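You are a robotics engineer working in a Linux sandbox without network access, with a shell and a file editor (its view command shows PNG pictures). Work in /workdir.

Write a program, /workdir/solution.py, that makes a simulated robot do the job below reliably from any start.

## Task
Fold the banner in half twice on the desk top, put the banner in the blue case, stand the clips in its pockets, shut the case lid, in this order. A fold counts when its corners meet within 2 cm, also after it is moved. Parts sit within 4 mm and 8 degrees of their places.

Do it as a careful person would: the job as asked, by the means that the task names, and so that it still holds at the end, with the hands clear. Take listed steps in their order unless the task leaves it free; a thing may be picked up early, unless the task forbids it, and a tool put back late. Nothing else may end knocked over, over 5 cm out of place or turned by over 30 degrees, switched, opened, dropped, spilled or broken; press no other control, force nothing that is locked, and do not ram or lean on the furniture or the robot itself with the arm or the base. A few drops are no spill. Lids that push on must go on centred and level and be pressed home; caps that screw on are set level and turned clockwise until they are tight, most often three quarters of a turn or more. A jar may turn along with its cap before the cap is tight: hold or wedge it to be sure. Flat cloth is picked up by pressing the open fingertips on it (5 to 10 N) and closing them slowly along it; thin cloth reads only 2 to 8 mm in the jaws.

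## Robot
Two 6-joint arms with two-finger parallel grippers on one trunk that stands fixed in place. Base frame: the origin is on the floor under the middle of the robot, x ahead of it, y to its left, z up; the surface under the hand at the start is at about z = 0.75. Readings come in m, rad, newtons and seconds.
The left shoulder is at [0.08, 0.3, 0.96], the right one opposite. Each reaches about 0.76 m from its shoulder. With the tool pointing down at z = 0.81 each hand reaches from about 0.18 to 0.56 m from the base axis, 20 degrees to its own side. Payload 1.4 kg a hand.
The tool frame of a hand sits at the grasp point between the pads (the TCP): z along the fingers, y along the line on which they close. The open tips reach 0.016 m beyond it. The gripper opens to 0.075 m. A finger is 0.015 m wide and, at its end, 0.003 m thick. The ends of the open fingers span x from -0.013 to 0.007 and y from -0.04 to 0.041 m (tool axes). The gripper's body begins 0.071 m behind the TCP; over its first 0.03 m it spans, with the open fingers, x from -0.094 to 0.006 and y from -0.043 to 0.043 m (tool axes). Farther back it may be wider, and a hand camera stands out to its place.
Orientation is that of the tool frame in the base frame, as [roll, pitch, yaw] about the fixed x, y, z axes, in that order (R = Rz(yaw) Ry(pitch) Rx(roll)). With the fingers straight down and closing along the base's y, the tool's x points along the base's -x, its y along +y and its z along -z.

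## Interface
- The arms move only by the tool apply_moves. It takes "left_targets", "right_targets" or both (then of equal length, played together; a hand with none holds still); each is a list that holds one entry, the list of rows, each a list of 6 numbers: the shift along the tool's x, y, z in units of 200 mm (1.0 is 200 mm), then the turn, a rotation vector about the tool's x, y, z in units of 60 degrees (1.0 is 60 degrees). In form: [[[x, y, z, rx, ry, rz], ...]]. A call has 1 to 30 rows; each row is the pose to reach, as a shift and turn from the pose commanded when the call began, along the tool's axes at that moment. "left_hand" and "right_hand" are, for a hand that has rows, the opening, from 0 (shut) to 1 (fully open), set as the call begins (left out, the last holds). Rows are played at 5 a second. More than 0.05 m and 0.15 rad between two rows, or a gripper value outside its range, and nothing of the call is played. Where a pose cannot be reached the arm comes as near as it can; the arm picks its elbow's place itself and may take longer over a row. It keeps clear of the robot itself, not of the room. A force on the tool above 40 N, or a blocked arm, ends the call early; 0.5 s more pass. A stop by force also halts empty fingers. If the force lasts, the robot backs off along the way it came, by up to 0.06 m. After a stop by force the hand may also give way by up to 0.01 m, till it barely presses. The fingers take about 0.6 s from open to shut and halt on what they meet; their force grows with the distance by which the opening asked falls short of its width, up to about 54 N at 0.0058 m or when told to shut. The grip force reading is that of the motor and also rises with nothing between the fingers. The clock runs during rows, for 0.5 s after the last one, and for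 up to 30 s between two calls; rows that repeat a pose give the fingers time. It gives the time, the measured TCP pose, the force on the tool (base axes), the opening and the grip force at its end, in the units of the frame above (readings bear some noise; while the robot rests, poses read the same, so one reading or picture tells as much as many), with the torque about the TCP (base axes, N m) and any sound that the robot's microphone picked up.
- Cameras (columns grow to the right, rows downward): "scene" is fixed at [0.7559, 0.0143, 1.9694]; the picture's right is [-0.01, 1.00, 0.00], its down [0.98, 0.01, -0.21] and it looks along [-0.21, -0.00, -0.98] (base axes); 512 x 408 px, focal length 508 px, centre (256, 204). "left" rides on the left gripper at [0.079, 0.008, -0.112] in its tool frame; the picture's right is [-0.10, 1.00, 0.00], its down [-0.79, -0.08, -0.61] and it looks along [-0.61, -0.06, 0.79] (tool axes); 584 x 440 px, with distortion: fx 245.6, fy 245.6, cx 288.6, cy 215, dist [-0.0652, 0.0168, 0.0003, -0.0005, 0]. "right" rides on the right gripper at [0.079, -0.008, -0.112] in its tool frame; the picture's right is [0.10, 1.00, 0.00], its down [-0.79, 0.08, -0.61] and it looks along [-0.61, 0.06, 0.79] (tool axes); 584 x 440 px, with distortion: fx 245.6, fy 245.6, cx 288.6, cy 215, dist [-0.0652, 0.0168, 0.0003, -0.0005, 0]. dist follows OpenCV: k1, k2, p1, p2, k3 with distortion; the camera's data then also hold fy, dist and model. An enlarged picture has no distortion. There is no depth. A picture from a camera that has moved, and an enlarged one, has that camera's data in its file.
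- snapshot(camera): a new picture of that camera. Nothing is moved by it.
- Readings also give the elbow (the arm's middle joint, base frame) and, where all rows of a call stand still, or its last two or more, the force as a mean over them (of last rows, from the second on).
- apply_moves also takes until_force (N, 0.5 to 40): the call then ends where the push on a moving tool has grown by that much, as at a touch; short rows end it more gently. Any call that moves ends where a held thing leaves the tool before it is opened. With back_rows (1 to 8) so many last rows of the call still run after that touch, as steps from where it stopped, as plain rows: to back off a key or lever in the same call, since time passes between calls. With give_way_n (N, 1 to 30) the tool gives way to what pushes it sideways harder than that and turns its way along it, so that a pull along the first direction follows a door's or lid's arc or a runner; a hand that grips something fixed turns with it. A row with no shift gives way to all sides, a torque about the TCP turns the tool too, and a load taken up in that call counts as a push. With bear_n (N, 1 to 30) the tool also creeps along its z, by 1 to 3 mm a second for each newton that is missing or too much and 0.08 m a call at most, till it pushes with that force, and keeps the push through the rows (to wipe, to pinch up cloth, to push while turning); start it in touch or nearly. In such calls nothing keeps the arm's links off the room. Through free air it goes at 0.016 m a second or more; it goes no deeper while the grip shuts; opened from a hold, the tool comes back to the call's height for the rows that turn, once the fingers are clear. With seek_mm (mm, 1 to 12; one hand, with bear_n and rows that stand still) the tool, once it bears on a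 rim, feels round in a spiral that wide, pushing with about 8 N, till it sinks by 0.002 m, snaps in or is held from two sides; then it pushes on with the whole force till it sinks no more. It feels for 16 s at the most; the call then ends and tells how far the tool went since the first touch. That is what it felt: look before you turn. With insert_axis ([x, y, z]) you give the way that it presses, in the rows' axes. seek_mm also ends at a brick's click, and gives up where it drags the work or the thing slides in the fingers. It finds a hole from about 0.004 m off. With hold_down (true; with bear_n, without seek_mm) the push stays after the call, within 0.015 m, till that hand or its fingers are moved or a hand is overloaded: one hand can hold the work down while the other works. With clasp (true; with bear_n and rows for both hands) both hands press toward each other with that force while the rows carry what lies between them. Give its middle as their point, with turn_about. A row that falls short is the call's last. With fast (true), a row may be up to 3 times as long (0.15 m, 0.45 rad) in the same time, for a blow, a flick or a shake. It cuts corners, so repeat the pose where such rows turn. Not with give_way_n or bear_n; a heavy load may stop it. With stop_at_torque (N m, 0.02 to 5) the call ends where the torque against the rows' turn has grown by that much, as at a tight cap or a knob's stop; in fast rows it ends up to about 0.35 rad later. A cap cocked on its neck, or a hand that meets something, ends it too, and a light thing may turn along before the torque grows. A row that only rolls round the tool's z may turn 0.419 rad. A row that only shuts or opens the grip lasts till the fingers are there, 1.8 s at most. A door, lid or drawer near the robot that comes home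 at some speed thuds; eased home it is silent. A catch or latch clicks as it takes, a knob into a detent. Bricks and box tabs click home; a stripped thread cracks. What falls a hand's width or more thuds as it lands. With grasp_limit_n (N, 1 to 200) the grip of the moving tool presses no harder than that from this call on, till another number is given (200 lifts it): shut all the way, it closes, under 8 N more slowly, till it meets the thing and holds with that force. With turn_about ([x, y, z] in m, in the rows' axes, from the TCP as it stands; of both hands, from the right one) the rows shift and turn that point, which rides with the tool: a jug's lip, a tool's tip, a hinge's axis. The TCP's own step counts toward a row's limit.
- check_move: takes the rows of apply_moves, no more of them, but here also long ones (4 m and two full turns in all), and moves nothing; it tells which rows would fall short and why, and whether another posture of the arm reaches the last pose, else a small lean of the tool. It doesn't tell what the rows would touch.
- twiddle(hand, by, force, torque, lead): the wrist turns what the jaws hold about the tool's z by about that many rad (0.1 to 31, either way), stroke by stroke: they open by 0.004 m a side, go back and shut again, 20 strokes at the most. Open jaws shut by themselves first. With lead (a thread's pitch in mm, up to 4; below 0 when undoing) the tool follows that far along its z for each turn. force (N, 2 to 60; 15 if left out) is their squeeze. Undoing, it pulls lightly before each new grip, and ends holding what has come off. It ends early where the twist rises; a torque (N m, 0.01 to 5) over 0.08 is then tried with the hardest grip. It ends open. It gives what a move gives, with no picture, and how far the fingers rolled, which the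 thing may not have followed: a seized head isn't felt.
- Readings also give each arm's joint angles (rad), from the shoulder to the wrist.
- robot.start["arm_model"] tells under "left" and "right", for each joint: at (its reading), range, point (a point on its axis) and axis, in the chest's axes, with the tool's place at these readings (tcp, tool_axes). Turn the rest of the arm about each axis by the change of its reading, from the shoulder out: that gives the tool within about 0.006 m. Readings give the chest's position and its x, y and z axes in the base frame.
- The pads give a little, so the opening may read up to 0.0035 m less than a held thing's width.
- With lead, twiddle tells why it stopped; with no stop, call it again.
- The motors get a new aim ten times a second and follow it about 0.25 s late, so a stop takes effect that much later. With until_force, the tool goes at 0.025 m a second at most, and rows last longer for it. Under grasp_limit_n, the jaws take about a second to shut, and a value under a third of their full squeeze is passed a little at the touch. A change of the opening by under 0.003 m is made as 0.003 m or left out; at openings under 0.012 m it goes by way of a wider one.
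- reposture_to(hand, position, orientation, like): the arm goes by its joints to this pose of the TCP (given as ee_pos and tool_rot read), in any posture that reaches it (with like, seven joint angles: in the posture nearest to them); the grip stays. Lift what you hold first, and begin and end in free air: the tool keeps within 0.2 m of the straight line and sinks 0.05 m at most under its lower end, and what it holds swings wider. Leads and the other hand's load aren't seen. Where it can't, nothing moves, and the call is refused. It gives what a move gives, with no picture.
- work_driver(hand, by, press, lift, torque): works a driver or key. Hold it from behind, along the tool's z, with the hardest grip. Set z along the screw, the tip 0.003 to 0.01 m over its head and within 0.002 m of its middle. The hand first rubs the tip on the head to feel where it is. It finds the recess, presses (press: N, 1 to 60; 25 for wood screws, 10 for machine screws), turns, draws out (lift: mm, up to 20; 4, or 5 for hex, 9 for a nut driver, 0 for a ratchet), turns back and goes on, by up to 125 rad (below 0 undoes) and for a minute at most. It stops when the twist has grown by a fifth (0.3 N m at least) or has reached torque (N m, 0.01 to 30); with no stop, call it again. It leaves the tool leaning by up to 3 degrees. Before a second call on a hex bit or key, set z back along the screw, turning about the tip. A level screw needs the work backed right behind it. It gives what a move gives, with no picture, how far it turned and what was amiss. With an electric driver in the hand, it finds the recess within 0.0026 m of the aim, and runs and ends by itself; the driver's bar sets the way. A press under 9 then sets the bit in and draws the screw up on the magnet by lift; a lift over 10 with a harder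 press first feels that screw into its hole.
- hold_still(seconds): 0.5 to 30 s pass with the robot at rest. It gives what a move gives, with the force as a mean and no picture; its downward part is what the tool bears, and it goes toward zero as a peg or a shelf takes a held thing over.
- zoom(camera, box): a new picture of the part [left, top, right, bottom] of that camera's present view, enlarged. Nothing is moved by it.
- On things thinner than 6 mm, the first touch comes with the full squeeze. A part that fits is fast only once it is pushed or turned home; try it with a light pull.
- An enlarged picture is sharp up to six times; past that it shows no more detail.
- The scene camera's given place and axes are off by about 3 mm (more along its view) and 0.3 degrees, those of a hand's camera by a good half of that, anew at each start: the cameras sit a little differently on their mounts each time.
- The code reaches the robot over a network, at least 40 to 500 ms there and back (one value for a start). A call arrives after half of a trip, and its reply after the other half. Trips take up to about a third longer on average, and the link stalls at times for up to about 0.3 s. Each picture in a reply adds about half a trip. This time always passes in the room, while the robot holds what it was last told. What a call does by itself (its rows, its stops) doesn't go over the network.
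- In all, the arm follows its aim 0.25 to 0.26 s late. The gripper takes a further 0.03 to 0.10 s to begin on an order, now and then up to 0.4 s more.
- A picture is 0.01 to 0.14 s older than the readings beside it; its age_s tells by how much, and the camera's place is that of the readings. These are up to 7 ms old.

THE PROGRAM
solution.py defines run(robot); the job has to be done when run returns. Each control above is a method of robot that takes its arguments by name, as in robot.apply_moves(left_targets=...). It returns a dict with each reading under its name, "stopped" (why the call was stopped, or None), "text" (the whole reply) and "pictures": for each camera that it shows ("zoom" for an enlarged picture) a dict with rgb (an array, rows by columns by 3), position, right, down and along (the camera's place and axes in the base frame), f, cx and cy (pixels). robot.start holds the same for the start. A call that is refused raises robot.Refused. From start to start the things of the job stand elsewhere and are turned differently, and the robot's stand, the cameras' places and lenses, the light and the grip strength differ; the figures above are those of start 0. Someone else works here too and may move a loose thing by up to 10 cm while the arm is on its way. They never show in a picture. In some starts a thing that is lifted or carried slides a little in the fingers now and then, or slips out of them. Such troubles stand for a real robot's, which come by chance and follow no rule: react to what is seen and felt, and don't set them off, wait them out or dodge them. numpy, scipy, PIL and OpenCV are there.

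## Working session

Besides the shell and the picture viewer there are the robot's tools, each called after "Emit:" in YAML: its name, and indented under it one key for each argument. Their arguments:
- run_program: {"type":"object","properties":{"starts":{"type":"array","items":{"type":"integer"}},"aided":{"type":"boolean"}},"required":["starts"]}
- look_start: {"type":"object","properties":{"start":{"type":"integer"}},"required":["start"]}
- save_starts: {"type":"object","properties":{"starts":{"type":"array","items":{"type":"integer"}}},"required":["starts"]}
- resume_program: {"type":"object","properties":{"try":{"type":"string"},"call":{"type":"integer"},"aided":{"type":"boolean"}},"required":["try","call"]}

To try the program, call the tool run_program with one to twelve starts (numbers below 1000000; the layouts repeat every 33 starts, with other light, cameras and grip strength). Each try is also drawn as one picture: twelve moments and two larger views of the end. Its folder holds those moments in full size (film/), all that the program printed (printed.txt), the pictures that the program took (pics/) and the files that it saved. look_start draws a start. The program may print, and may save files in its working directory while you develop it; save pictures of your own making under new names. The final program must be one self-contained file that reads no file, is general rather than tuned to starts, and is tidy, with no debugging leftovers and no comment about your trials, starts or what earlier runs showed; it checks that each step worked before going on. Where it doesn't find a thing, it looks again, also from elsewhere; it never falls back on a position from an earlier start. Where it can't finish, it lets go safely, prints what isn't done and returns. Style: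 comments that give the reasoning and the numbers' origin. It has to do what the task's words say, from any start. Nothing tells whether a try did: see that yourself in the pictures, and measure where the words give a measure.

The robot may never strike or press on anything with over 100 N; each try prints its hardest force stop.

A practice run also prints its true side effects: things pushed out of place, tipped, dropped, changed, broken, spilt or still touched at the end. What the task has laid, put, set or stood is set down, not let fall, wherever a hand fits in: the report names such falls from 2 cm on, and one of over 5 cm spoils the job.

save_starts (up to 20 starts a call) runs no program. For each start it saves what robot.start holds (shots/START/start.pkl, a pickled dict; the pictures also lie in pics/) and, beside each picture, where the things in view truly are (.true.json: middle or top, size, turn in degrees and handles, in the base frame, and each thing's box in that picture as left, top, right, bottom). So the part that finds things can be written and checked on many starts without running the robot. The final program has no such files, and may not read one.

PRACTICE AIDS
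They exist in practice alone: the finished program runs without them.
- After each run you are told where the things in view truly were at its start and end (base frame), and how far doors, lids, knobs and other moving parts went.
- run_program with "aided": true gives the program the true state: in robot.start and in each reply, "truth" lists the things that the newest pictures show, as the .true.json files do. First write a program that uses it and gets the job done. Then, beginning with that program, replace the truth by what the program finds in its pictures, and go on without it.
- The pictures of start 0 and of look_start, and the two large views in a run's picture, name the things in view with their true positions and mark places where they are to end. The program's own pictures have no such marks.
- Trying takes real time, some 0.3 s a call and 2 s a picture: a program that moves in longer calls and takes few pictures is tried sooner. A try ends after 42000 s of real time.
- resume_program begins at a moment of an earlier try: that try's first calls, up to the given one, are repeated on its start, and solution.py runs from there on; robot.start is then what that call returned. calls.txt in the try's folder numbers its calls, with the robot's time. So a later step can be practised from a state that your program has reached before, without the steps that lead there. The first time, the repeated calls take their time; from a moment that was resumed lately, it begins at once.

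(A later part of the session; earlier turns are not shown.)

```bash
cd /workdir && cat dev/mock.py dev/e11.py dev/e12.py dev/b.sh dev/r.sh dev/last.sh dev/views.sh dev/ps.py dev/lib.py
```

```text
"""kinematic mock: python3 dev/mock.py START  (runs solution.py)"""
import sys,os,pickle,json,time
os.makedirs('/tmp/mock',exist_ok=True)
exec(open('/workdir/solution.py').read())
np.set_printoptions(precision=3,suppress=True,linewidth=200)
class Mock:
    class Refused(Exception): pass
    def __init__(s,n,clipsonly=False):
        s.start=pickle.load(open(f'/workdir/shots/{n}/start.pkl','rb'))
        T=json.load(open(f'/workdir/shots/{n}/pics/000_scene.true.json'))['things']; s.start['truth']=T
        l=[x for x in T if x['name']=='case lid'][0]; s.case=Case(l['pivot'][0]-.131,l['pivot'][1],0)
        s.clips=[[np.array([*x['centre'][:2],.75]),yawed(np.radians(x['yaw']))] for x in T if 'clip' in x['name']]
        s.cmd={h:(np.array(s.start[h+'_ee_pos']),Rotation.from_euler('xyz',s.start[h+'_tool_rot']).as_matrix()) for h in HANDS}
        s.q={h:joints_for(h,*s.cmd[h])[0] for h in HANDS}; s.gap={h:.075 for h in HANDS}; s.held={}; s.t=0
        s.cam={}
        for h in HANDS:
            p=s.start['pictures'][h]; o,R=s.cmd[h]; s.cam[h]=(R.T@(np.array(p['position'])-o),[R.T@np.array(p[k]) for k in('right','down','along')])
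        s.o=s.case.place+[-.175,0]; s.stage=0; s.minclear=1
        s.polys=[[(.12,.47),(.18,.48),(.25,.53),(.33,.5),(.33,.38),(.2,.4),(.17,.45)],[(.12,.24),(.17,.3),(.15,.5),(.07,.5),(.06,.32)],
                 [(.26,.2),(.26,.68),(.03,.53),(.08,.44),(.03,.36)],[(.04,.19),(.3,.22),(.3,.56),(.04,.59)],[(.04,.19),(.34,.19),(.34,.59),(.04,.59)],[(.04,.19),(.19,.19),(.19,.59),(.04,.59)],[(.04,.19),(.19,.19),(.19,.39),(.04,.39)],[(.13,-.1),(.28,-.1),(.28,.1),(.13,.1)]]
    def poly(s): return np.array(s.polys[min(s.stage,len(s.polys)-1)])+s.o
    def state(s):
        r=dict(time=round(s.t,1),stopped=None,text='',pictures={})
        for h in HANDS:
            p,R=pose_for(h,s.q[h]); r.update({h+'_ee_pos':p.tolist(),h+'_tool_rot':Rotation.from_matrix(R).as_euler('xyz').tolist(),h+'_finger_gap':s.gap[h],h+'_force':[0,0,0],h+'_elbow':arm_spheres(h,(p,R))[0][0].tolist()})
        return r
    def hold_still(s,seconds): s.t+=seconds; return s.state()
    def apply_moves(s,**k):
        n=0
        for h in HANDS:
            p,R=pose_for(h,s.q[h])
            if h+'_hand' in k:
                assert h+'_targets' in k
                g=k[h+'_hand']*.075
                if g==0 and s.gap[h]>0.001 and h not in s.held:
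                    near=[c for c in s.clips if norm(c[0]+[0,0,.025]-p)<.03]
                    if near: c=near[0]; s.held[h]=(c,R.T@(c[0]-p),R.T@c[1]); s.gap[h]=.024
                    elif p[2]<.79: s.held[h]='cloth'; s.gap[h]=.002; s.stage+= s.stage==0
                    elif norm(p-s.case.on_lid(.27))<.02: s.held[h]='lid'; s.gap[h]=.048
                    else: s.gap[h]=0
                elif g>0:
                    if s.held.pop(h,None)=='cloth' and 'cloth' not in s.held.values(): s.stage+=1+(s.stage==3)
                    s.gap[h]=g
            if h+'_targets' in k:
                rows=np.array(k[h+'_targets'][0]); assert 1<=len(rows)<=30 and n in(0,len(rows)); n=len(rows); o,A=s.cmd[h]; last=(o,A)
                for r in rows:
                    pose=(o+A@r[:3]*.2,A@turn(r[3:]*np.pi/3))
                    if stride(last,pose)>(.15 if k.get('fast') else .05): raise s.Refused('row too long')
                    last=pose; q=joints_for(h,*pose)[0]; s.q[h]=np.clip(s.q[h],q-JOINT_DRAG/.8,q+JOINT_DRAG/.8); now=pose_for(h,s.q[h])
                    if s.held.get(h)=='lid': v=s.case.local(now[0])-HINGE; s.case.lid=np.arctan2(v[2],-v[0])
                    c=s.case.clearance(h,now,False)
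                    if c<0.01 and s.held.get(h)!='lid' and s.case.lid>1: log('MOCK near lid',h,round(c,3),now[0].round(3))
                    low=arm_spheres(h,now); z=(low[0][:,2]-low[1])[[5,6,7,8,9,14,15]].min()
                    if z<.757: log('MOCK low',h,round(z,3))
                s.cmd[h]=last
                if isinstance(s.held.get(h),tuple): c,dp,dR=s.held[h]; p,R=pose_for(h,s.q[h]); c[0],c[1]=p+R@dp,R@dR
        a,b=(arm_spheres(h,pose_for(h,s.q[h])) for h in HANDS); d=(np.linalg.norm(a[0][:,None]-b[0],axis=-1)-a[1][:,None]-b[1]).min()
        if d<0.01: log('MOCK arms near',round(d,3))
        s.t+=.2*n+.7; return s.state()
    def render(s,pic,shape):
        pic=dict(pic,rgb=np.zeros(shape+(3,),np.uint8)); c=Camera(pic)
        px=np.stack(np.meshgrid(np.arange(shape[1]),np.arange(shape[0])),-1).reshape(-1,2); rays=c.rays(px)
        rgb=np.tile([150.,135,110],(len(px),1)); depth=np.full(len(px),np.inf)
        parts=[(s.case.solid(),[(150,150,160),(50,95,190)])]+[(CLIP.placed(*k),[0,(210,110,45)]) for k in s.clips]
        parts.append((Solid.of([([-.28,-.025,-.002],[-.258,.025,.002],1)],.01).placed(s.case.point(HINGE),turn([0,s.case.lid,0])),[0,(210,110,45)]))
        for so,col in parts:
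            P=c.pixels(so.edges()[0]); m=((px>P.min(0)-9)&(px<P.max(0)+9)).all(1); i=np.flatnonzero(m)
            if len(i)==0: continue
            pa,d=so.trace(c.position,rays[i]); hit=d<depth[i]
            for v in (0,1): rgb[i[hit&(pa==v)]]=col[v]
            depth[i[hit]]=d[hit]
        m=np.zeros(shape,np.uint8); P=s.poly(); P=np.vstack([np.linspace(a,b,9) for a,b in zip(P,np.roll(P,-1,0))]); cv2.fillPoly(m,[(c.pixels([at(p,.003) for p in P])*8).round().astype(np.int32)],1,shift=3)
        rgb[(m.ravel()>0)&((depth==np.inf)|(s.stage>=7))]=(85,50,140)
        pic['rgb']=cv2.GaussianBlur(rgb.reshape(shape+(3,)),(0,0),.7).astype(np.uint8); return pic
    def reply(s,k,pic):
        s.t+=.2; P=s.poly()
        return dict(time=round(s.t,1),pictures={k:pic},stopped=None,text='',truth=[dict(name='banner',own_corners=[at(p,0).round(3).tolist() for p in (P[[0,0,3,3]] if s.stage==5 else P[[0]*4] if s.stage==6 else P[:4])],lies_open=0,top_z=0)]+[dict(name='clip',centre=c[0].round(4).tolist(),yaw=round(np.degrees(bearing(c[1][:,0]))),tilt=0) for c in s.clips])
    def snapshot(s,camera):
        pic=dict(s.start['pictures'][camera])
        if camera!='scene':
            p,R=pose_for(camera,s.q[camera]); o,ax=s.cam[camera]; pic.update(position=p+R@o,right=R@ax[0],down=R@ax[1],along=R@ax[2])
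        return s.reply(camera,s.render(pic,pic['rgb'].shape[:2]))
    def zoom(s,camera,box):
        p=dict(s.start['pictures']['scene']); k=min(512/(box[2]-box[0]),408/(box[3]-box[1]))
        p['f']*=k; p['cx']=(p['cx']-box[0])*k; p['cy']=(p['cy']-box[1])*k
        if 'fy' in p: p['fy']*=k
        return s.reply('zoom',s.render(p,(int(k*(box[3]-box[1])),int(k*(box[2]-box[0])))))
_sp=ClothHands.span; ClothHands.span=lambda s:min(_sp(s),0.45 if s.arms.robot.r.stage<2 else 0.355)
n=int(sys.argv[1]); os.makedirs(f'/tmp/mock/{n}',exist_ok=True); os.chdir(f'/tmp/mock/{n}'); os.system('rm -f log.txt view*')
M=Mock(n); M.stage=int(sys.argv[2]) if len(sys.argv)>2 else 0
run(M); print(open('log.txt').read() if os.path.exists('log.txt') else '')
def truth(s,tag,view=True):
    v=s.eyes.banner()
    if view: save_view(v,tag)
    return ban(s.eyes.robot.last,tag)
def fold1(a,e,s,tips):
    if not s.take(tips): return
    span=s.hang(0.35)
    if span is None: return
    s.lay(span,0.265,0.09); C=truth(s,'laid'); checkpoint('laid',a,e,(s.yaws,span))
    if C is None: return
    for h in HANDS: e.from_hand(h)
    near=sorted(sorted(C,key=lambda c:c[2]+c[0])[:2],key=lambda c:-c[1]); along=unit(near[0]-near[1])[:2]; back=-across(along)
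    mid=(near[0]+near[1])[:2]/2
    def st(out,h):
        r={}
        for k in HANDS:
            xy=mid+out*back+SIDE[k]*along*(span-0.008)/2; R=upright(k,at(xy,h+TIP),s.yaws[k])[1]; r[k]=(at(xy,h)-TIP*R[:,2],R)
        return r
    s.carry([st(.15,.09),st(.10,.075),st(.065,.05)],0.1)
    for h in HANDS: e.from_hand(h)
    s.carry([st(.04,.025),st(.032,.008)],0.05)
    for h in HANDS: e.from_hand(h); p,R=a.pose(h); log('tips',h[0],mm(p+TIP*R[:,2]-[0,0,.75]))
    ban(e.robot.last,'down')
    a.grip(dict.fromkeys(HANDS,0.05))
    a.follow({h:[raised(a.aim[h],0.05)] for h in HANDS},0.1)
    for h in HANDS: e.from_hand(h)
    s.park(); C=truth(s,'fold1'); checkpoint('fold1',a,e)
    log('FOLD1',mm(C[0]-C[1]),mm(C[3]-C[2]))
    return max(norm(C[0]-C[1]),norm(C[3]-C[2]))<0.06
def tips_pose(hand,xy,h,yaw,tilt):
    R=tool(yaw,tilt); return at(xy,h)-TIP*R[:,2],R
def fold2(a,e,s,rot):
    C=truth(s,'',False); L,Rr=sorted([(C[0]+C[1])[:2]/2,(C[2]+C[3])[:2]/2],key=lambda c:-c[1])
    along=unit(L-Rr); back=-across(along)
    place=L+0.055*back-0.013*along; goal=Rr+0.055*back+0.013*along
    best=None
    for hand in HANDS:
        for yaw in (bearing(along),bearing(-along)):
            sg=1 if yaw>0 else -1
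            over=max(abs(wrap(yaw-outward(hand,p))) for p in (place,goal))-1.9
            if over>0.45: continue
            yaw-=sg*max(over,0)
            t1=[t for t in np.arange(rot,-0.62,-0.1) if all(joint_room(hand,*tips_pose(hand,place,h,yaw,-sg*t))>0.1 for h in(-.015,.05))]
            t2=[t for t in np.arange(rot,-0.62,-0.1) if all(joint_room(hand,*tips_pose(hand,goal,h,yaw,sg*t))>0.1 and s.case.clearance(hand,tips_pose(hand,goal,h,yaw,sg*t))>0.012 for h in(.005,.05))]
            if t1 and t2 and (best is None or t1[0]+t2[0]-max(over,0)>best[0]): best=(t1[0]+t2[0]-max(over,0),hand,yaw,-sg*t1[0],sg*t2[0])
    log('fold2',best)
    if not best: return
    _,hand,yaw,t1,t2=best
    p=Pinch(s.case,hand,place,0); p.axes=tool(yaw,t1)
    s.spy=lambda tag,hands:[e.from_hand(h) for h in hands]
    if not s.pinch([p]): return
    ban(e.robot.last,'lifted')
    def st(u): return within_reach(hand,tips_pose(hand,place+(goal-place)*(1-np.cos(u))/2,0.014+0.12*np.sin(u)**0.8,yaw,t1+(t2-t1)*u/np.pi))
    a.go(hand,*[st(u) for u in np.radians([20,45,70,90,110,135,150])],speed=0.12); e.from_hand(hand)
    a.go(hand,*[st(u) for u in np.radians([165,179.9])],speed=0.05); e.from_hand(hand); ban(e.robot.last,'down')
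    a.grip({hand:0.05}); a.go(hand,(a.aim[hand][0]-0.05*a.aim[hand][1][:,2],a.aim[hand][1]),speed=0.1); e.from_hand(hand)
    s.park(); C=truth(s,'fold2'); checkpoint('fold2',a,e); log('FOLD2',mm(C-C.mean(0)))
    return np.linalg.norm(C-C.mean(0),axis=1).max()<0.06
def stow(a,e,s,scoop):
    C=truth(s,'',False); v=e.banner(); c=np.array([C[:,0].min(),C[:,1].max()])
    P=v.line; box=cv2.boxPoints(cv2.minAreaRect(P.astype(np.float32))); d=[unit(box[1]-box[0]),unit(box[2]-box[1])]; along=max(d,key=lambda u:abs(u[1])); along=along*np.sign(along[1]); back=-across(along)
    if scoop: p=Pinch(s.case,'right',c+0.045*back+0.015*along,bearing(along),0.3,0.06)
    else: p=Pinch(s.case,'right',c+0.045*back+0.014*along,bearing(back),0.3,0.06)
    log('stow',scoop,p.cost)
    if p.cost==np.inf or not s.pinch([p]): return
    ban(e.robot.last,'lifted')
    yaw=yaw_of(p.axes)-bearing(back)+s.case.yaw
    def st(x,y,h): return upright('right',s.case.point([x,y,h+TIP]),yaw)
    a.go('right',upright('right',at(p.place+[-0.03,0.03],0.15),yaw),upright('right',at(p.place+[-0.08,0.06],0.3),yaw),st(-0.03,0.07,0.3),speed=0.15,wait=4); e.from_hand('right'); ban(e.robot.last,'hung')
    a.go('right',st(0,0.1,0.21),st(0,0.06,0.165),st(0,-0.04,0.075),st(0,-0.08,0.018),speed=0.1); e.from_hand('right')
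    a.grip({'right':0.05}); a.go('right',raised(a.aim['right'],0.08),speed=0.1); e.from_hand('right'); s.park()
    e.scene(e.case.point(box_corners([-0.15,-0.15,0],[0.15,0.15,0.05]))); C=ban(e.robot.last,'stowed'); log('STOWED',mm(C-C.mean(0)))
def main(robot):
    n=which(robot)
    a,e=begin(robot)
    c=ClipHands(a,e); c.clear_lane(e.banner().line[::5]); checkpoint('lane',a,e)
    s=Spreader(a,e); s.over_edge=n in (0,4,7,17,22)
    tips=s.spread(6)
    if tips:
        checkpoint('edge',a,e)
        fold1(a,e,s,tips) and fold2(a,e,s,0.5 if n%2 else 0.0) and stow(a,e,s,n%4<2)
def truth(s,tag,view=True):
    v=s.eyes.banner()
    if view: save_view(v,tag)
    s.view=v
    return ban(s.eyes.robot.last,tag)
class Scoop:
    def __init__(s,hand,edge,inward,yaw,tilt=0.0,opening=0.04,outside=0.006,stack=0.001):
        s.hand,s.opening,s.inward=hand,opening,inward
        s.place=edge+(opening/2-outside)*inward; s.reach=opening-outside
        s.level=tool(yaw,tilt); s.axes=turn(np.append(-across(inward),0)*stack/opening)@s.level
    def pose(s,rise,shift=(0,0)): return at(s.place+shift,rise)-TIP*s.axes[:,2],s.axes
def tipinfo(a,p):
    q,R=a.pose(p.hand); t=q+TIP*R[:,2]; y=R[:,1]*np.sign(R[:2,1]@p.inward)
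    return f"{p.hand[0]} in {1000*(t[:2]-p.place)@p.inward:.0f} side {1000*(t[:2]-p.place)@across(p.inward):.0f} z {1000*(t[2]-.75):.1f} lean {np.degrees(y[2]):.1f} gap {a.gap(p.hand)}"
def scoop(s,ps,depth=0.02,pics=True):
    a=s.arms; e=s.eyes
    s.travel({p.hand:p.pose(0.04) for p in ps},{p.hand:p.opening for p in ps},height=0.09)
    a.follow({p.hand:[p.pose(0.012)] for p in ps},0.1,wait=1)
    sh={p.hand:(p.pose(0.012)[0]-a.pose(p.hand)[0])[:2] for p in ps}
    a.follow({p.hand:[p.pose(-depth,sh[p.hand])] for p in ps},0.07)
    log(' press',[tipinfo(a,p) for p in ps])
    if pics: [e.from_hand(p.hand) for p in ps]
    for share in (0.5,1.0):
        a.play({p.hand:[p.pose(-depth,sh[p.hand]+p.inward*p.opening/2*share)] for p in ps},{p.hand:p.opening*(1-share) for p in ps},grasp_limit_n=30)
        log(' close',[tipinfo(a,p) for p in ps])
        if pics and share<1: [e.from_hand(p.hand) for p in ps]
    a.follow({p.hand:[p.pose(0.03,p.inward*p.opening/2)] for p in ps},0.12)
    log(' up',[tipinfo(a,p) for p in ps])
    if pics: [e.from_hand(p.hand) for p in ps]; ban(e.robot.last,'lifted')
    return all(s.holds(p.hand) for p in ps)
def tips_pose(hand,xy,h,R):
    R=within_reach(hand,(at(xy,h)-TIP*R[:,2],R))[1]
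    return at(xy,h)-TIP*R[:,2],R
def release(s,hands,gap=0.06):
    a=s.arms
    for h in hands: s.eyes.from_hand(h); p,R=a.pose(h); log(' tips',h[0],mm(p+TIP*R[:,2]-[0,0,.75]),'aim',mm(a.aim[h][0]+TIP*a.aim[h][1][:,2]-[0,0,.75]))
    ban(s.eyes.robot.last,'down')
    a.grip(dict.fromkeys(hands,gap))
    a.follow({h:[raised(a.aim[h],0.05)] for h in hands},0.1)
    for h in hands: s.eyes.from_hand(h)
    s.park()
def near_pair(C): return sorted(sorted(C,key=lambda c:c[2]+c[0])[:2],key=lambda c:-c[1])
def corner_fold(s):
    a=s.arms; C=truth(s,'flat'); L,R=[c[:2] for c in near_pair(C)]
    along=unit(L-R); back=-across(along); d0=unit(back-along); d1=unit(back+along)
    p=Scoop('left',L,d0,bearing(d0)+np.pi/2)
    if not scoop(s,[p]): return
    A,B=L+p.reach*d0,R+p.reach*d1
    def st(u): return tips_pose('left',A+(B-A)*(1-np.cos(u))/2+0.02*back*np.sin(u),0.005+0.14*np.sin(u),tool(bearing(d0)+np.pi/2-u/2))
    a.go('left',*[st(u) for u in np.radians([20,45,70,90,110,135,155])],speed=0.15); s.eyes.from_hand('left')
    a.go('left',*[st(u) for u in np.radians([168,180])],speed=0.06)
    release(s,['left'])
    C=truth(s,'corner'); checkpoint('corner',a,s.eyes,(R,along))
    return R,along
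def double_fold(s,R,along):
    a=s.arms; e=s.eyes; back=-across(along)
    C=truth(s,'',False); pair=sorted(C,key=lambda c:norm(c[:2]-R))[:2]; log('PAIR',mm(pair[1]-pair[0]))
    R=R+along*max((c[:2]-R)@along for c in pair)+back*min((c[:2]-R)@back for c in pair)
    line=s.view.line; M=line[np.argmax((line-R)@unit(along-1.5*back)-10*(norm(along)*np.abs((line-R)@back)>0.05))]; log('M',mm(M),mm(norm(M-R)))
    ps=[Scoop('left',M-0.018*along,back,bearing(-along),0.35,stack=0.003),Scoop('right',R+0.018*along,back,bearing(along),0.35,stack=0.003)]
    if not scoop(s,ps): return
    G={'left':tool(-np.pi/2,0.35),'right':tool(np.pi/2,0.35)}
    span=norm(ps[0].place-ps[1].place); mid=s.case.place[1]+CASE_HALF+0.11+span/2
    def ab(x,h,sp): return {k:tips_pose(k,(x,mid+SIDE[k]*sp/2),h,G[k]) for k in HANDS}
    x=s.edge+0.005
    if not s.carry([ab(s.edge+0.12,0.2,span-0.01),ab(x,0.33,span-0.01)],0.25): return
    s.carry([ab(x,0.33,span+0.005)],0.1); log('span',mm(s.span()),mm(span)); hung(s,'hang'); e.from_hand('left')
    s.shake({h:a.aim[h] for h in HANDS},{h:np.array([0.05,0,-0.03]) for h in HANDS}); hung(s,'shaken'); e.from_hand('left'); e.from_hand('right')
    s.carry([ab(x,0.3,span),ab(x+0.11,0.235,span),ab(s.edge+0.26,0.11,span),ab(s.edge+0.3,0.09,span)],0.17)
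    C=truth(s,'laid'); checkpoint('laid',a,e,(span,G))
    for h in HANDS: e.from_hand(h)
    pair=sorted(C,key=lambda c:c[2])[:2]; log('TRAIL',mm(pair[1]-pair[0])); T=(pair[0]+pair[1])[:2]/2
    along=np.array([0,1.]); back=-across(along)
    def st(out,h): return {k:tips_pose(k,T+out*back+along*(0.018+(span-0.003)*(k=='left')),h,G[k]) for k in HANDS}
    s.carry([st(.15,.09),st(.10,.075),st(.065,.05)],0.1)
    for h in HANDS: e.from_hand(h)
    s.carry([st(.04,.025),st(.032,.008)],0.05)
    release(s,HANDS,0.05)
    C=truth(s,'fold2'); checkpoint('fold2',a,e); log('FOLD2',mm(C-C.mean(0)))
    return np.linalg.norm(C-C.mean(0),axis=1).max()<0.05
def stow(s,off=0.06):
    a=s.arms; e=s.eyes; C=truth(s,'',False); c=np.array([C[:,0].mean(),C[:,1].min()])
    box=cv2.boxPoints(cv2.minAreaRect(s.view.line.astype(np.float32))); d=[unit(box[1]-box[0]),unit(box[2]-box[1])]; along=max(d,key=lambda u:abs(u[1])); along=along*np.sign(along[1]); back=-across(along)
    p=Scoop('right',c+off*back,along,bearing(back),0.0,opening=0.05,outside=0.008,stack=0.006)
    if not scoop(s,[p]): return
    def st(y,h): return tips_pose('right',s.case.point([-0.045+off,y,0])[:2],h,tool(s.case.yaw))
    a.go('right',st(0.19,0.06),st(0.14,0.085),st(0.03,0.085),speed=0.08); e.from_hand('right'); e.banner(); ban(e.robot.last,'over')
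    a.go('right',st(-0.075,0.085),speed=0.08); e.from_hand('right')
    a.go('right',st(-0.085,0.05),st(-0.07,0.02),st(-0.066,0.013),speed=0.05)
    release(s,['right'],0.05)
    e.scene(e.case.point(box_corners([-0.15,-0.15,0],[0.15,0.2,0.05]))); C=ban(e.robot.last,'stowed'); log('STOWED',mm(C-C.mean(0)))
def main(robot):
    a,e=begin(robot); s=Spreader(a,e)
    r=corner_fold(s)
    r and double_fold(s,*r) and stow(s)
#!/bin/bash
cd /workdir; cat src/*.py dev/dbg.py dev/$1.py > solution.py; python3 -m py_compile solution.py && echo built
#!/bin/bash
# r.sh eN ckfile... : build with embedded checkpoints
cd /workdir; E=$1; shift; cat src/*.py dev/dbg.py dev/$E.py > solution.py
python3 - "$@" <<'P'
import sys,base64,pickle
with open('solution.py','a') as f:
    for p in sys.argv[1:]:
        b=open(p,'rb').read(); c=pickle.loads(b); print(p,'call',c['n'],'t',c['t'])
        f.write(f"CK[{p!r}]={base64.b64encode(b)!r}\n")
P
python3 -m py_compile solution.py && echo built
#!/bin/bash
# prints log.txt of the last batch of runs (optional grep pattern)
B=$(ls runs | tail -1 | cut -d_ -f1)
for R in runs/${B}_*; do echo "== $R"; cat $R/log.txt 2>/dev/null | grep -E "${1:-.}" | cut -c1-${2:-200}; done
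#!/bin/bash
# one row per start of the last batch (or batch $2): view*.jpg, scaled to width $1
cd /workdir; python3 - "$@" <<'P'
import glob,sys,cv2,numpy as np,os
w=int(sys.argv[1]) if len(sys.argv)>1 else 300
B=sys.argv[2] if len(sys.argv)>2 else sorted(os.listdir('runs'))[-1].split('_')[0]
pat=sys.argv[3] if len(sys.argv)>3 else 'view*.jpg'
rows=[]
for R in sorted(glob.glob(f'runs/{B}*')):
    ims=[cv2.imread(f) for f in sorted(glob.glob(R+'/'+pat))]
    if not ims: continue
    h=int(w*ims[0].shape[0]/ims[0].shape[1]); ims=[cv2.resize(i,(w,h),interpolation=cv2.INTER_AREA) for i in ims]
    n=max(1,2400//w)
    for k in range(0,len(ims),n):
        r=np.hstack(ims[k:k+n]); cv2.putText(r,R[5:],(3,14),0,0.5,(0,255,255),1); rows.append(r)
W=max(r.shape[1] for r in rows)
cv2.imwrite('v/a.png',np.vstack([np.pad(r,((0,2),(0,W-r.shape[1]),(0,0))) for r in rows]))
P
"""ps.py RUN COLS W pattern-list(indices or suffix): contact sheet of a run's pictures -> v/a.png"""
import sys,glob,cv2,numpy as np,os,re
R=sys.argv[1]; cols=int(sys.argv[2]); W=int(sys.argv[3])
if R=='last': R=sorted(os.listdir('/workdir/runs'))[-1]
fs=[]
for r in R.split(','):
    al=sorted(glob.glob(f'/workdir/runs/{r}/pics/*.png'),key=lambda f:int(os.path.basename(f).split('_')[0]))
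    for a in sys.argv[4:]:
        m=re.fullmatch(r'(\d+)-(\d+)(\w*)',a)
        if m: fs+=[f for f in al if int(m[1])<=int(os.path.basename(f).split('_')[0])<=int(m[2]) and m[3] in f.split('/')[-1]]
        elif a.isdigit(): fs+=[f for f in al if int(os.path.basename(f).split('_')[0])==int(a)]
        else: fs+=[f for f in al if re.search(a,os.path.basename(f))]
H=int(W*0.77); ims=[]
for f in fs:
    i=cv2.imread(f)
    if os.environ.get('CROP') and i.shape[1]==584: i=i[110:400,100:480]
    i=cv2.resize(i,(W,H),interpolation=cv2.INTER_AREA); cv2.putText(i,f.split('/')[-3][4:]*(',' in R)+' '+os.path.basename(f)[:-4],(3,12),0,0.45,(0,255,255),1); ims.append(i)
ims+=[ims[0]*0]*(-len(ims)%cols)
cv2.imwrite('/workdir/v/a.png',np.vstack([np.hstack(ims[k:k+cols]) for k in range(0,len(ims),cols)])); print(len(fs))
import glob,json,pickle,os,sys
exec(''.join(open(f).read() for f in sorted(glob.glob('/workdir/src/*.py')))+open('/workdir/dev/dbg.py').read())
np.set_printoptions(precision=4,suppress=True,linewidth=200)
def log(*x): print(*x)
def load(png):
    d=json.load(open(png[:-4]+'.json')); d['rgb']=cv2.imread(png)[...,::-1].copy(); c=Camera(d); c.hidden=np.zeros(c.rgb.shape[:2],bool); return c
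```

```bash
cd /workdir && ls runs | tr '\n' ' '; for R in runs/013_*; do echo "== $R"; grep -E "aim seat|high|seek|true|pick|sight|put" $R/log.txt | cut -c1-230 | head -32; done | head -120
```

```text
002_start1 004_start0 005_start0 006_start1 006_start12 006_start2 006_start3 006_start5 006_start8 007_start0 007_start19 007_start3 007_start7 008_start3 008_start9 009_start13 009_start15 009_start17 009_start2 009_start23 009_start7 010_start13 010_start17 010_start25 010_start30 010_start8 011_start13 011_start17 011_start8 012_start15 012_start17 012_start2 012_start7 013_start0 013_start13 013_start14 013_start15 013_start16 013_start17 013_start2 013_start22 013_start24 013_start27 013_start4 013_start7 014_start15 015_start2 016_start0 016_start13 016_start15 016_start17 016_start2 016_start22 016_start25 016_start27 016_start30 016_start4 016_start7 016_start8 017_start0 018_start0 019_start0 019_start5 == runs/013_start0
[27.9|71]   true [([0.506, 0.49, 0.765], -175.0, 0), ([0.563, 0.251, 0.765], 34.0, 0), ([0.606, 0.327, 0.765], -106.0, 0), ([0.433, 0.323, 0.765], -97.0, 0), ([0.435, -0.315, 0.772], -90.0, 0)]
[31.7|79] sight l [-1.  3.] 83 foot -4.0 1.0
[35.2|88] pick l [0.437 0.326] yaw 83 tilt 0.0 twist 0.0 off [-1.6 -0.3 -1.2]
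[42.6|110] put l [0.312 0.034] off [-5.4 -0.8  0.7] [-1.3, -0.3, 6.5]
[52.2|133] sight r [-5. 10.] 58 foot -1.2 1.0
[55.6|139] pick r [0.307 0.043] yaw 58 tilt 0 twist 3.1 off [-3.4 -2.5  1.3]
[61.5|160] aim seat [-7.9 -0.7 30.6] [ 0.  -0.8  0.1] 0.78 case [2.6 1.2 0.9] [-0.3  0.3 -0.2] 0.99 off [-3.2 -8.5 49.6] [-1.2  1.2 -0.8]
[68.0|181] aim seat [-7.9 -1.7 31.2] [ 0.3 -0.6 -0.4] 0.55 case [3.1 1.3 0.6] [0.2 0.1 0. ] 0.93 off [-1.2  1.6 23.4] [0.7 0.3 0.7]
[71.9|194] aim seat [-6.4 -0.9 28.9] [ 0.6 -1.4 -0.6] 0.65 case [ 2.8  1.1 -0.2] [ 0.2 -0.1 -0.2] 0.93 off [-0.   1.  15.6] [-0.7  0.2  0.1]
[79.3|218] aim seat [-5.4 -1.1 27.7] [ 0.5 -3.8 -0.8] 0.8 case [3.2 1.3 1.3] [ 0.2 -0.1 -0.2] 0.97 off [-0.5  1.2  6.6] [-2.1 -0.3  0.3]
[79.3|218] high 6.4 [-1.7, -0.3, 11.2]
[96.9|285] seek nger_gap: 0.0244 right_grasp_force: 25.8 right_joint angles: [-0.515, 0.412, 0.0, 2.183, 0.52, 1.539, 1.114] right_elbow: [0.1691, -0.3621, 1.2022] right joints allow a turn about the tool's z of: [0.873, -3.316] t
[96.9|288] aim seat [-6.  -0.9 28.7] [ 0.5 -4.7 -0.7] 0.67 case [3.5 1.3 1.6] [ 0.3 -0.2 -0.3] 0.96 off [0.4 1.8 5.5] [-0.6 -3.  -0.3]
[102.3|304]   true [([0.506, 0.49, 0.765], -175.0, 0), ([0.563, 0.251, 0.765], 34.0, 0), ([0.606, 0.327, 0.765], -106.0, 0), ([0.339, -0.403, 0.774], -89.0, 16), ([0.435, -0.315, 0.772], -90.0, 0)]
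[105.9|312] sight l [1. 1.] 4 foot -3.4 1.0
[109.4|319] pick l [0.512 0.49 ] yaw 4 tilt 0.0 twist 0.0 off [4.3 2.4 1.4]
[116.3|339] put l [0.312 0.034] off [-5.9  0.1 -3.4] [-0.8, -0.3, 4.5]
[126.0|361] sight r [-3. 12.] 58 foot 0.5 0.78
[129.4|369] pick r [0.309 0.046] yaw 58 tilt 0 twist 3.1 off [-12.9  -5.9 -12.9]
[135.3|389] aim seat [ 1.6  0.  33.4] [-0.1  0.1  0.1] 0.09 case [3.4 0.5 0.4] [0.2 0.2 0. ] 0.93 off [-17.4   0.3  26.5] [-2.   4.5  0. ]
[141.7|414] aim seat [ 2.  -0.9 34.8] [-0.2  0.1  0.1] 0.18 case [ 3.2 -0.3  0. ] [-0.   0.2 -0.1] 0.92 off [ 5.3  1.4 20.8] [-0.4 -1.3 -0.8]
[147.8|438] aim seat [ 0.9 -0.9 34.1] [-0.2  0.   0.1] 0.07 case [ 3.3  0.1 -0.1] [ 0.2  0.2 -0.1] 0.96 off [-6.8 -0.7  6.1] [-1.3  2.3  0.2]
[155.6|471] aim seat [ 0.9 -0.9 34.1] [-0.2  0.   0.1] 0.0 case [3.7 0.5 1.3] [0.2 0.  0.1] 0.86 off [-6.9 -4.9 -7.2] [-2.5  1.8  0.2]
[155.6|471] high -7.2 [0.6, -1.1, 17.9]
[161.8|495]   true [([0.174, -0.505, 1.007], -51.0, 87), ([0.563, 0.251, 0.765], 34.0, 0), ([0.606, 0.327, 0.765], -106.0, 0), ([0.339, -0.406, 0.769], -90.0, 0), ([0.434, -0.315, 0.772], -90.0, 0)]
[165.3|507] sight l [2. 2.] 33 foot -4.4 1.0
[168.9|517] pick l [0.569 0.252] yaw 33 tilt 0.1 twist 0.0 off [ 2.   0.1 -3.8]
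[176.2|546] put l [0.312 0.034] off [-10.3   4.3  -3.4] [0.1, -0.4, 6.4]
[186.1|576] sight r [-10.  19.] 64 foot -1.7 1.0
[189.0|582] sight r [-0. -1.] 64 foot 1.2 1.0
[192.2|588] pick r [0.302 0.051] yaw 64 tilt 0 twist 0.0 off [-1.  -0.7  1.8]
[197.3|605] aim seat [-4.9 -0.6 37.6] [ 0.  -3.2 -0.2] 0.98 case [ 1.1 -3.1 -1. ] [-0.1  0.4  0.3] 0.88 off [ 4.8  2.6 41.7] [3.  1.1 0.4]
== runs/013_start13
== runs/013_start14
[22.2|60]   true [([0.529, 0.367, 0.765], -95.0, 0), ([0.502, 0.303, 0.765], 79.0, 0), ([0.756, 0.298, 0.765], 137.0, 0), ([0.323, 0.388, 0.765], 60.0, 0), ([0.435, -0.315, 0.772], -90.0, 0)]
[24.7|66] sight l [10.  1.] 58 foot -1.1 1.0
[27.3|71] pick l [0.328 0.386] yaw 58 tilt 0.0 twist 0.0 off [-4.4  0.   0.6]
[34.2|95] put l [0.31 0.03] off [-4.9  0.4  1.6] [-1.4, -0.3, 6.4]
[42.8|115] sight r [-12.  13.] 59 foot -4.5 1.0
[45.4|120] pick r [0.298 0.043] yaw 59 tilt 0 twist 3.1 off [ 0.4 -0.6 -0.1]
[50.8|140] aim seat [-0.8 -0.3 30.4] [-0.  -0.3  0. ] 0.77 case [3.6 3.  0.6] [ 0.2  0.1 -0.2] 0.98 off [-1.1  1.7 48.9] [-0.3  0.7 -0.7]
[55.5|157] aim seat [ 0.3 -0.5 29.3] [-0.2 -0.9 -0.1] 0.65 case [ 4.1  3.6 -0.5] [ 1.1 -0.2  0.1] 0.9 off [ 0.8  1.5 25.6] [ 0.3 -0.4  0.5]
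[59.9|173] aim seat [-0.1 -0.4 29.4] [ 0.4 -1.6 -0.3] 0.64 case [ 3.5  2.8 -0.7] [ 0.6  0.1 -0.3] 0.87 off [-1.4 -0.  13.7] [-0.9  1.   0. ]
[63.4|186] aim seat [ 1.000e-01 -4.000e-01  1.512e+02] [ 0.4 -1.6 -0.3] 0.0 case [4.9 4.7 1.6] [ 0.4 -0.1 -0.2] 0.89 off [   5.1    4.4 -116. ] [ 0.3 -0.9  0.3]
[63.4|186] high -116.1 [-1.9, 0.0, 9.2]
[67.8|200]   true [([0.529, 0.367, 0.765], -95.0, 0), ([0.502, 0.303, 0.765], 79.0, 0), ([0.756, 0.298, 0.765], 137.0, 0), ([0.339, -0.404, 0.773], 90.0, 31), ([0.435, -0.315, 0.772], -90.0, 0)]
[70.4|206] sight l [ 5. -4.] 78 foot -1.5 1.0
[73.0|211] pick l [0.506 0.295] yaw 78 tilt 0.0 twist 0.0 off [0.9 1.1 1.7]
[79.7|232] put l [0.31 0.03] off [-4.   2.5  1.1] [-0.4, 0.3, 5.3]
[88.3|251] sight r [-8. 19.] 58 foot -4.5 1.0
[90.5|257] sight r [-2. -0.] 59 foot -2.4 1.0
[93.0|262] pick r [0.3   0.048] yaw 59 tilt 0 twist 0.0 off [-0.6 -0.6  1.6]
[98.4|279] aim seat [-2.3  0.3 32.5] [ 0.  -0.3 -2. ] 0.55 case [3.6 2.1 0.6] [ 0.4  0.2 -0.2] 0.93 off [-0.6 -5.2 47.2] [-0.9  1.1  1.4]
[103.3|293] aim seat [-1.9 -0.1 33.2] [-0.4 -2.1 -1.4] 0.64 case [ 4.   2.6 -0.1] [ 0.3  0.1 -0.2] 0.84 off [-4.   2.3 21.2] [-1.7  0.1 -0.4]
[107.7|307] aim seat [-1.5 -0.8 32.4] [-0.3 -1.8  0.2] 0.62 case [4.3 3.6 0.4] [0.2 0.2 0. ] 0.79 off [-2.3  0.7 14.8] [ 0.3  0.3 -1.4]
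[112.7|324] aim seat [-2.1 -0.2 33.5] [-0.4 -2.   0.2] 0.77 case [4.2 2.4 1.8] [ 0.3 -0.  -0.2] 0.8 off [-1.6 -0.9  5.8] [ 0.   0.  -0.2]
[112.7|324] high 5.8 [-1.4, -0.4, 14.1]
[129.7|388] seek inger_gap: 0.0241 right_grasp_force: 32.1 right_joint angles: [-0.424, 0.293, 0.0, 2.309, 0.466, 1.442, 1.129] right_elbow: [0.148, -0.339, 1.2129] right joints allow a turn about the tool's z of: [0.873, -3.491] 
[129.7|390] aim seat [-2.   0.4 33.4] [-1.  -2.5 -0.8] 0.75 case [4.4 4.  1.7] [ 0.5 -0.1 -0.3] 0.77 off [-2.1 -0.1  7.9] [ 2.7 -3.5  0.2]
[133.8|402]   true [([0.529, 0.367, 0.765], -95.0, 0), ([0.343, -0.346, 0.773], 90.0, 56), ([0.756, 0.298, 0.765], 137.0, 0), ([0.338, -0.404, 0.773], 90.0, 31), ([0.435, -0.315, 0.772], -90.0, 0)]
[136.4|409] sight l [11. -3.] 83 foot -1.7 1.0
[139.4|415] pick l [0.534 0.358] yaw 83 tilt 0.0 twist 0.0 off [-0.6 -0.7  2.5]
[145.9|437] put l [0.31 0.03] off [-4.   0.4  0.6] [-0.5, -1.5, 6.5]
[154.5|457] sight r [-9. 16.] 58 foot -2.9 0.96
[157.1|463] pick r [0.301 0.046] yaw 58 tilt 0 twist 3.1 off [ -9.4  -0.5 -13.8]
[161.0|477] aim seat [ 1.2  0.5 28.9] [-0.1 -0.2 -0.1] 0.12 case [ 2.5 -3.8 -0.5] [0.1 0.1 0. ] 0.98 off [-19.5 -12.8  36.5] [-2.8  4.7 -0.9]
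== runs/013_start15
== runs/013_start16
[23.3|63]   true [([0.374, 0.218, 0.765], 79.0, 0), ([0.294, 0.238, 0.765], 21.0, 0), ([0.278, 0.095, 0.765], -92.0, 0), ([0.437, 0.115, 0.765], 17.0, 0), ([0.435, -0.515, 0.772], -90.0, 0)]
[26.2|69] sight l [ 4. -2.] 19 foot -0.4 1.0
[29.0|75] pick l [0.288 0.234] yaw 19 tilt 0.0 twist 0.0 off [-1.9 -1.6 -0.7]
[35.9|98] put l [0.327 0.013] off [-2.2  1.1  1.9] [0.0, 0.8, 4.2]
[45.2|120] sight r [  7. -61.] 59 foot -7.6 0.92
[47.5|126] sight r [ 2. -0.] 60 foot -6.2 0.99
[50.3|132] pick r [ 0.336 -0.049] yaw 60 tilt 0 twist 0.0 off [-0.9  1.   0.6]
[56.2|151] aim seat [ 0.7  2.4 34.2] [ 0.3 -1.5 -0.2] 0.82 case [-0.5  7.9  1.1] [1.2 0.1 0.4] 0.93 off [-1.7 14.3 48.9] [-0.5  0.7  1. ]
[61.6|169] aim seat [ 1.1  2.4 33.1] [ 0.3 -0.4 -0.4] 0.84 case [-0.6  8.6 -0.3] [1.4 0.2 0.3] 0.95 off [ 1.1 -1.  26.4] [ 1.1 -0.3  0.2]
[66.5|185] aim seat [ 2.4  1.6 34.4] [ 0.1 -0.8 -1.2] 0.92 case [-1.9  5.8 -0.8] [ 2.1  0.5 -0.4] 0.96 off [-0.5 -3.1 13.9] [ 0.1 -0.   0.1]
[72.6|204] aim seat [ 1.9  2.5 34.3] [ 0.1  0.4 -0.8] 0.67 case [ 0.1  5.5 -1.4] [2.8 0.3 0. ] 0.83 off [ 0.5 -0.4  2.8] [ 1.9  0.  -0.1]
[72.6|204] high 2.8 [0.6, -0.5, 5.6]
[77.0|215]   true [([0.374, 0.218, 0.765], 79.0, 0), ([0.338, -0.6, 0.774], 91.0, 18), ([0.278, 0.095, 0.765], -92.0, 0), ([0.437, 0.115, 0.765], 17.0, 0), ([0.435, -0.515, 0.772], -90.0, 0)]
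[80.8|224] sight l [7. 3.] 88 foot -0.2 0.9
[83.5|230] pick l [0.274 0.097] yaw -92 tilt 0.0 twist 3.1 off [-0.4 -0.1 -0.3]
[88.5|244] put l [0.307 0.033] off [-1.8  1.4  0.1] [0.4, 0.9, 6.6]
[97.8|266] sight r [-26.  15.] 60 foot -6.9 1.0
[100.1|272] sight r [-0. -2.] 58 foot -4.8 1.0
[102.8|277] pick r [0.281 0.046] yaw 58 tilt 0 twist 0.0 off [-0.7 -0.2  1.3]
[108.2|294] aim seat [-2.9  2.7 33.6] [-0.2 -0.   0.1] 0.59 case [-1.5  6.6  0.5] [ 0.7  0.3 -0. ] 0.9 off [-4.6  2.4 48.6] [ 0.6  0.5 -0.6]
[111.7|306] aim seat [-1.8  3.1 31. ] [-0.2 -0.2 -0.3] 0.66 case [-1.1  5.5  0.5] [0.8 0.2 0. ] 0.85 off [ 1.6  0.3 27.4] [-0.  -0.2  0.5]
[116.8|323] aim seat [-2.   2.7 31.8] [ 0.1 -0.6  0.4] 0.74 case [-0.8  6.5 -0.7] [ 0.6  0.4 -0. ] 0.79 off [ 0.5  0.9 12.8] [-0.5  0.6 -0.7]
[123.1|345] aim seat [-2.3  2.5 32.3] [-0.  -0.7  0.2] 0.74 case [0.8 8.4 1.4] [0.8 0.2 0.2] 0.83 off [0.1 2.8 5.9] [ 0.  -0.3  0.1]
[123.1|345] high 5.9 [1.2, -1.1, 7.7]
[140.3|418] seek _finger_gap: 0.0243 right_grasp_force: 29.9 right_joint angles: [-0.838, 0.614, 0.0, 1.77, 0.634, 1.59, 0.778] right_elbow: [0.1748, -0.4282, 1.176] right joints allow a turn about the tool's z of: [1.222, -2.967]
[140.3|420] aim seat [-1.2  1.9 33.6] [-0.1 -2.7 -0.5] 0.76 case [-0.6  5.4  1.9] [ 0.6  0.2 -0. ] 0.8 off [1.3 3.5 3.1] [-3.8  0.2 -0. ]
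[144.7|434]   true [([0.374, 0.218, 0.765], 79.0, 0), ([0.338, -0.6, 0.774], 91.0, 18), ([0.339, -0.539, 0.775], 90.0, 19), ([0.437, 0.115, 0.765], 17.0, 0), ([0.435, -0.515, 0.772], -90.0, 0)]
[148.7|443] sight l [4. 1.] 79 foot -0.8 0.96
[151.4|449] pick l [0.369 0.217] yaw -101 tilt 0.0 twist 3.1 off [-1.2 -0.  -0.6]
[156.6|465] put l [0.307 0.033] off [-4.9 -0.6  1.2] [-1.0, -1.1, 7.8]
[166.2|490] sight r [-31.  13.] 58 foot -7.4 0.99
[168.6|495] sight r [-1. -2.] 58 foot -4.5 1.0
== runs/013_start17
== runs/013_start2
== runs/013_start22
[24.4|64]   true [([0.548, 0.368, 0.765], -28.0, 0), ([0.51, 0.431, 0.765], 24.0, 0), ([0.391, 0.423, 0.765], 112.0, 0), ([0.683, 0.386, 0.765], 155.0, 0)]
[28.4|72] sight l [-4.  2.] 111 foot -6.0 1.0
[31.2|78] pick l [0.386 0.424] yaw -69 tilt 0.0 twist 3.1 off [-0.4 -0.3 -1.5]
[37.0|98] put l [ 0.358 -0.004] off [-7.7 -2.3 -1.4] [-1.0, -0.8, 2.0]
[46.0|120] sight r [ 63. -31.] 59 foot -2.4 1.0
[48.3|126] sight r [-3.  3.] 60 foot -1.6 0.99
[51.2|131] pick r [ 0.418 -0.032] yaw 60 tilt 0 twist 0.0 off [-1.2 -0.6  2.2]
[56.7|151] aim seat [-3.3  0.1 31.7] [-0.3 -1.1  0.1] 1.0 case [ 0.7 -2.   1.1] [-0.4  0.  -0.2] 0.94 off [-2.2 -9.2 47.8] [-2.2  0.4 -0.8]
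[62.0|171] aim seat [-3.7 -0.1 32. ] [-0.3 -2.4 -0.1] 0.98 case [ 0.8 -3.  -0.6] [ 0.  -0.4 -0.3] 0.89 off [-2.1  0.5 21.5] [-0.8 -0.   0.2]
[66.0|185] aim seat [-3.4  0.2 32. ] [-0.  -2.  -0.3] 0.95 case [ 0.2 -1.6 -0.9] [-0.1 -0.3 -0.1] 0.92 off [-0.6  1.7 13.4] [0.3 0.4 0.2]
[72.0|207] aim seat [-3.7  0.  31.2] [ 0.2 -2.5 -0.2] 0.94 case [ 0.6 -1.3  0.2] [-0.2 -0.4 -0. ] 0.9 off [-1.9  0.3  6.3] [-0.4  0.3  0. ]
[72.0|207] high 6.2 [1.0, -0.2, 11.7]
[89.2|278] seek nger_gap: 0.0244 right_grasp_force: 26.8 right_joint angles: [-0.175, 0.508, 0.0, 2.005, 0.668, 1.503, 1.379] right_elbow: [0.2059, -0.326, 1.1909] right joints allow a turn about the tool's z of: [0.524, -3.665] t
[89.2|279] aim seat [-4.8 -0.4 31.3] [ 0.4 -4.5 -0.5] 0.95 case [ 0.6 -0.2  0.4] [-0.  -0.4 -0.1] 0.88 off [-1.5  0.2  5.7] [-1.   0.6  2. ]
[95.1|295]   true [([0.548, 0.368, 0.765], -28.0, 0), ([0.51, 0.431, 0.765], 24.0, 0), ([0.387, -0.303, 0.779], -88.0, 0), ([0.683, 0.386, 0.765], 155.0, 0)]
[97.9|302] sight l [-5.  8.] 24 foot -6.3 1.0
```

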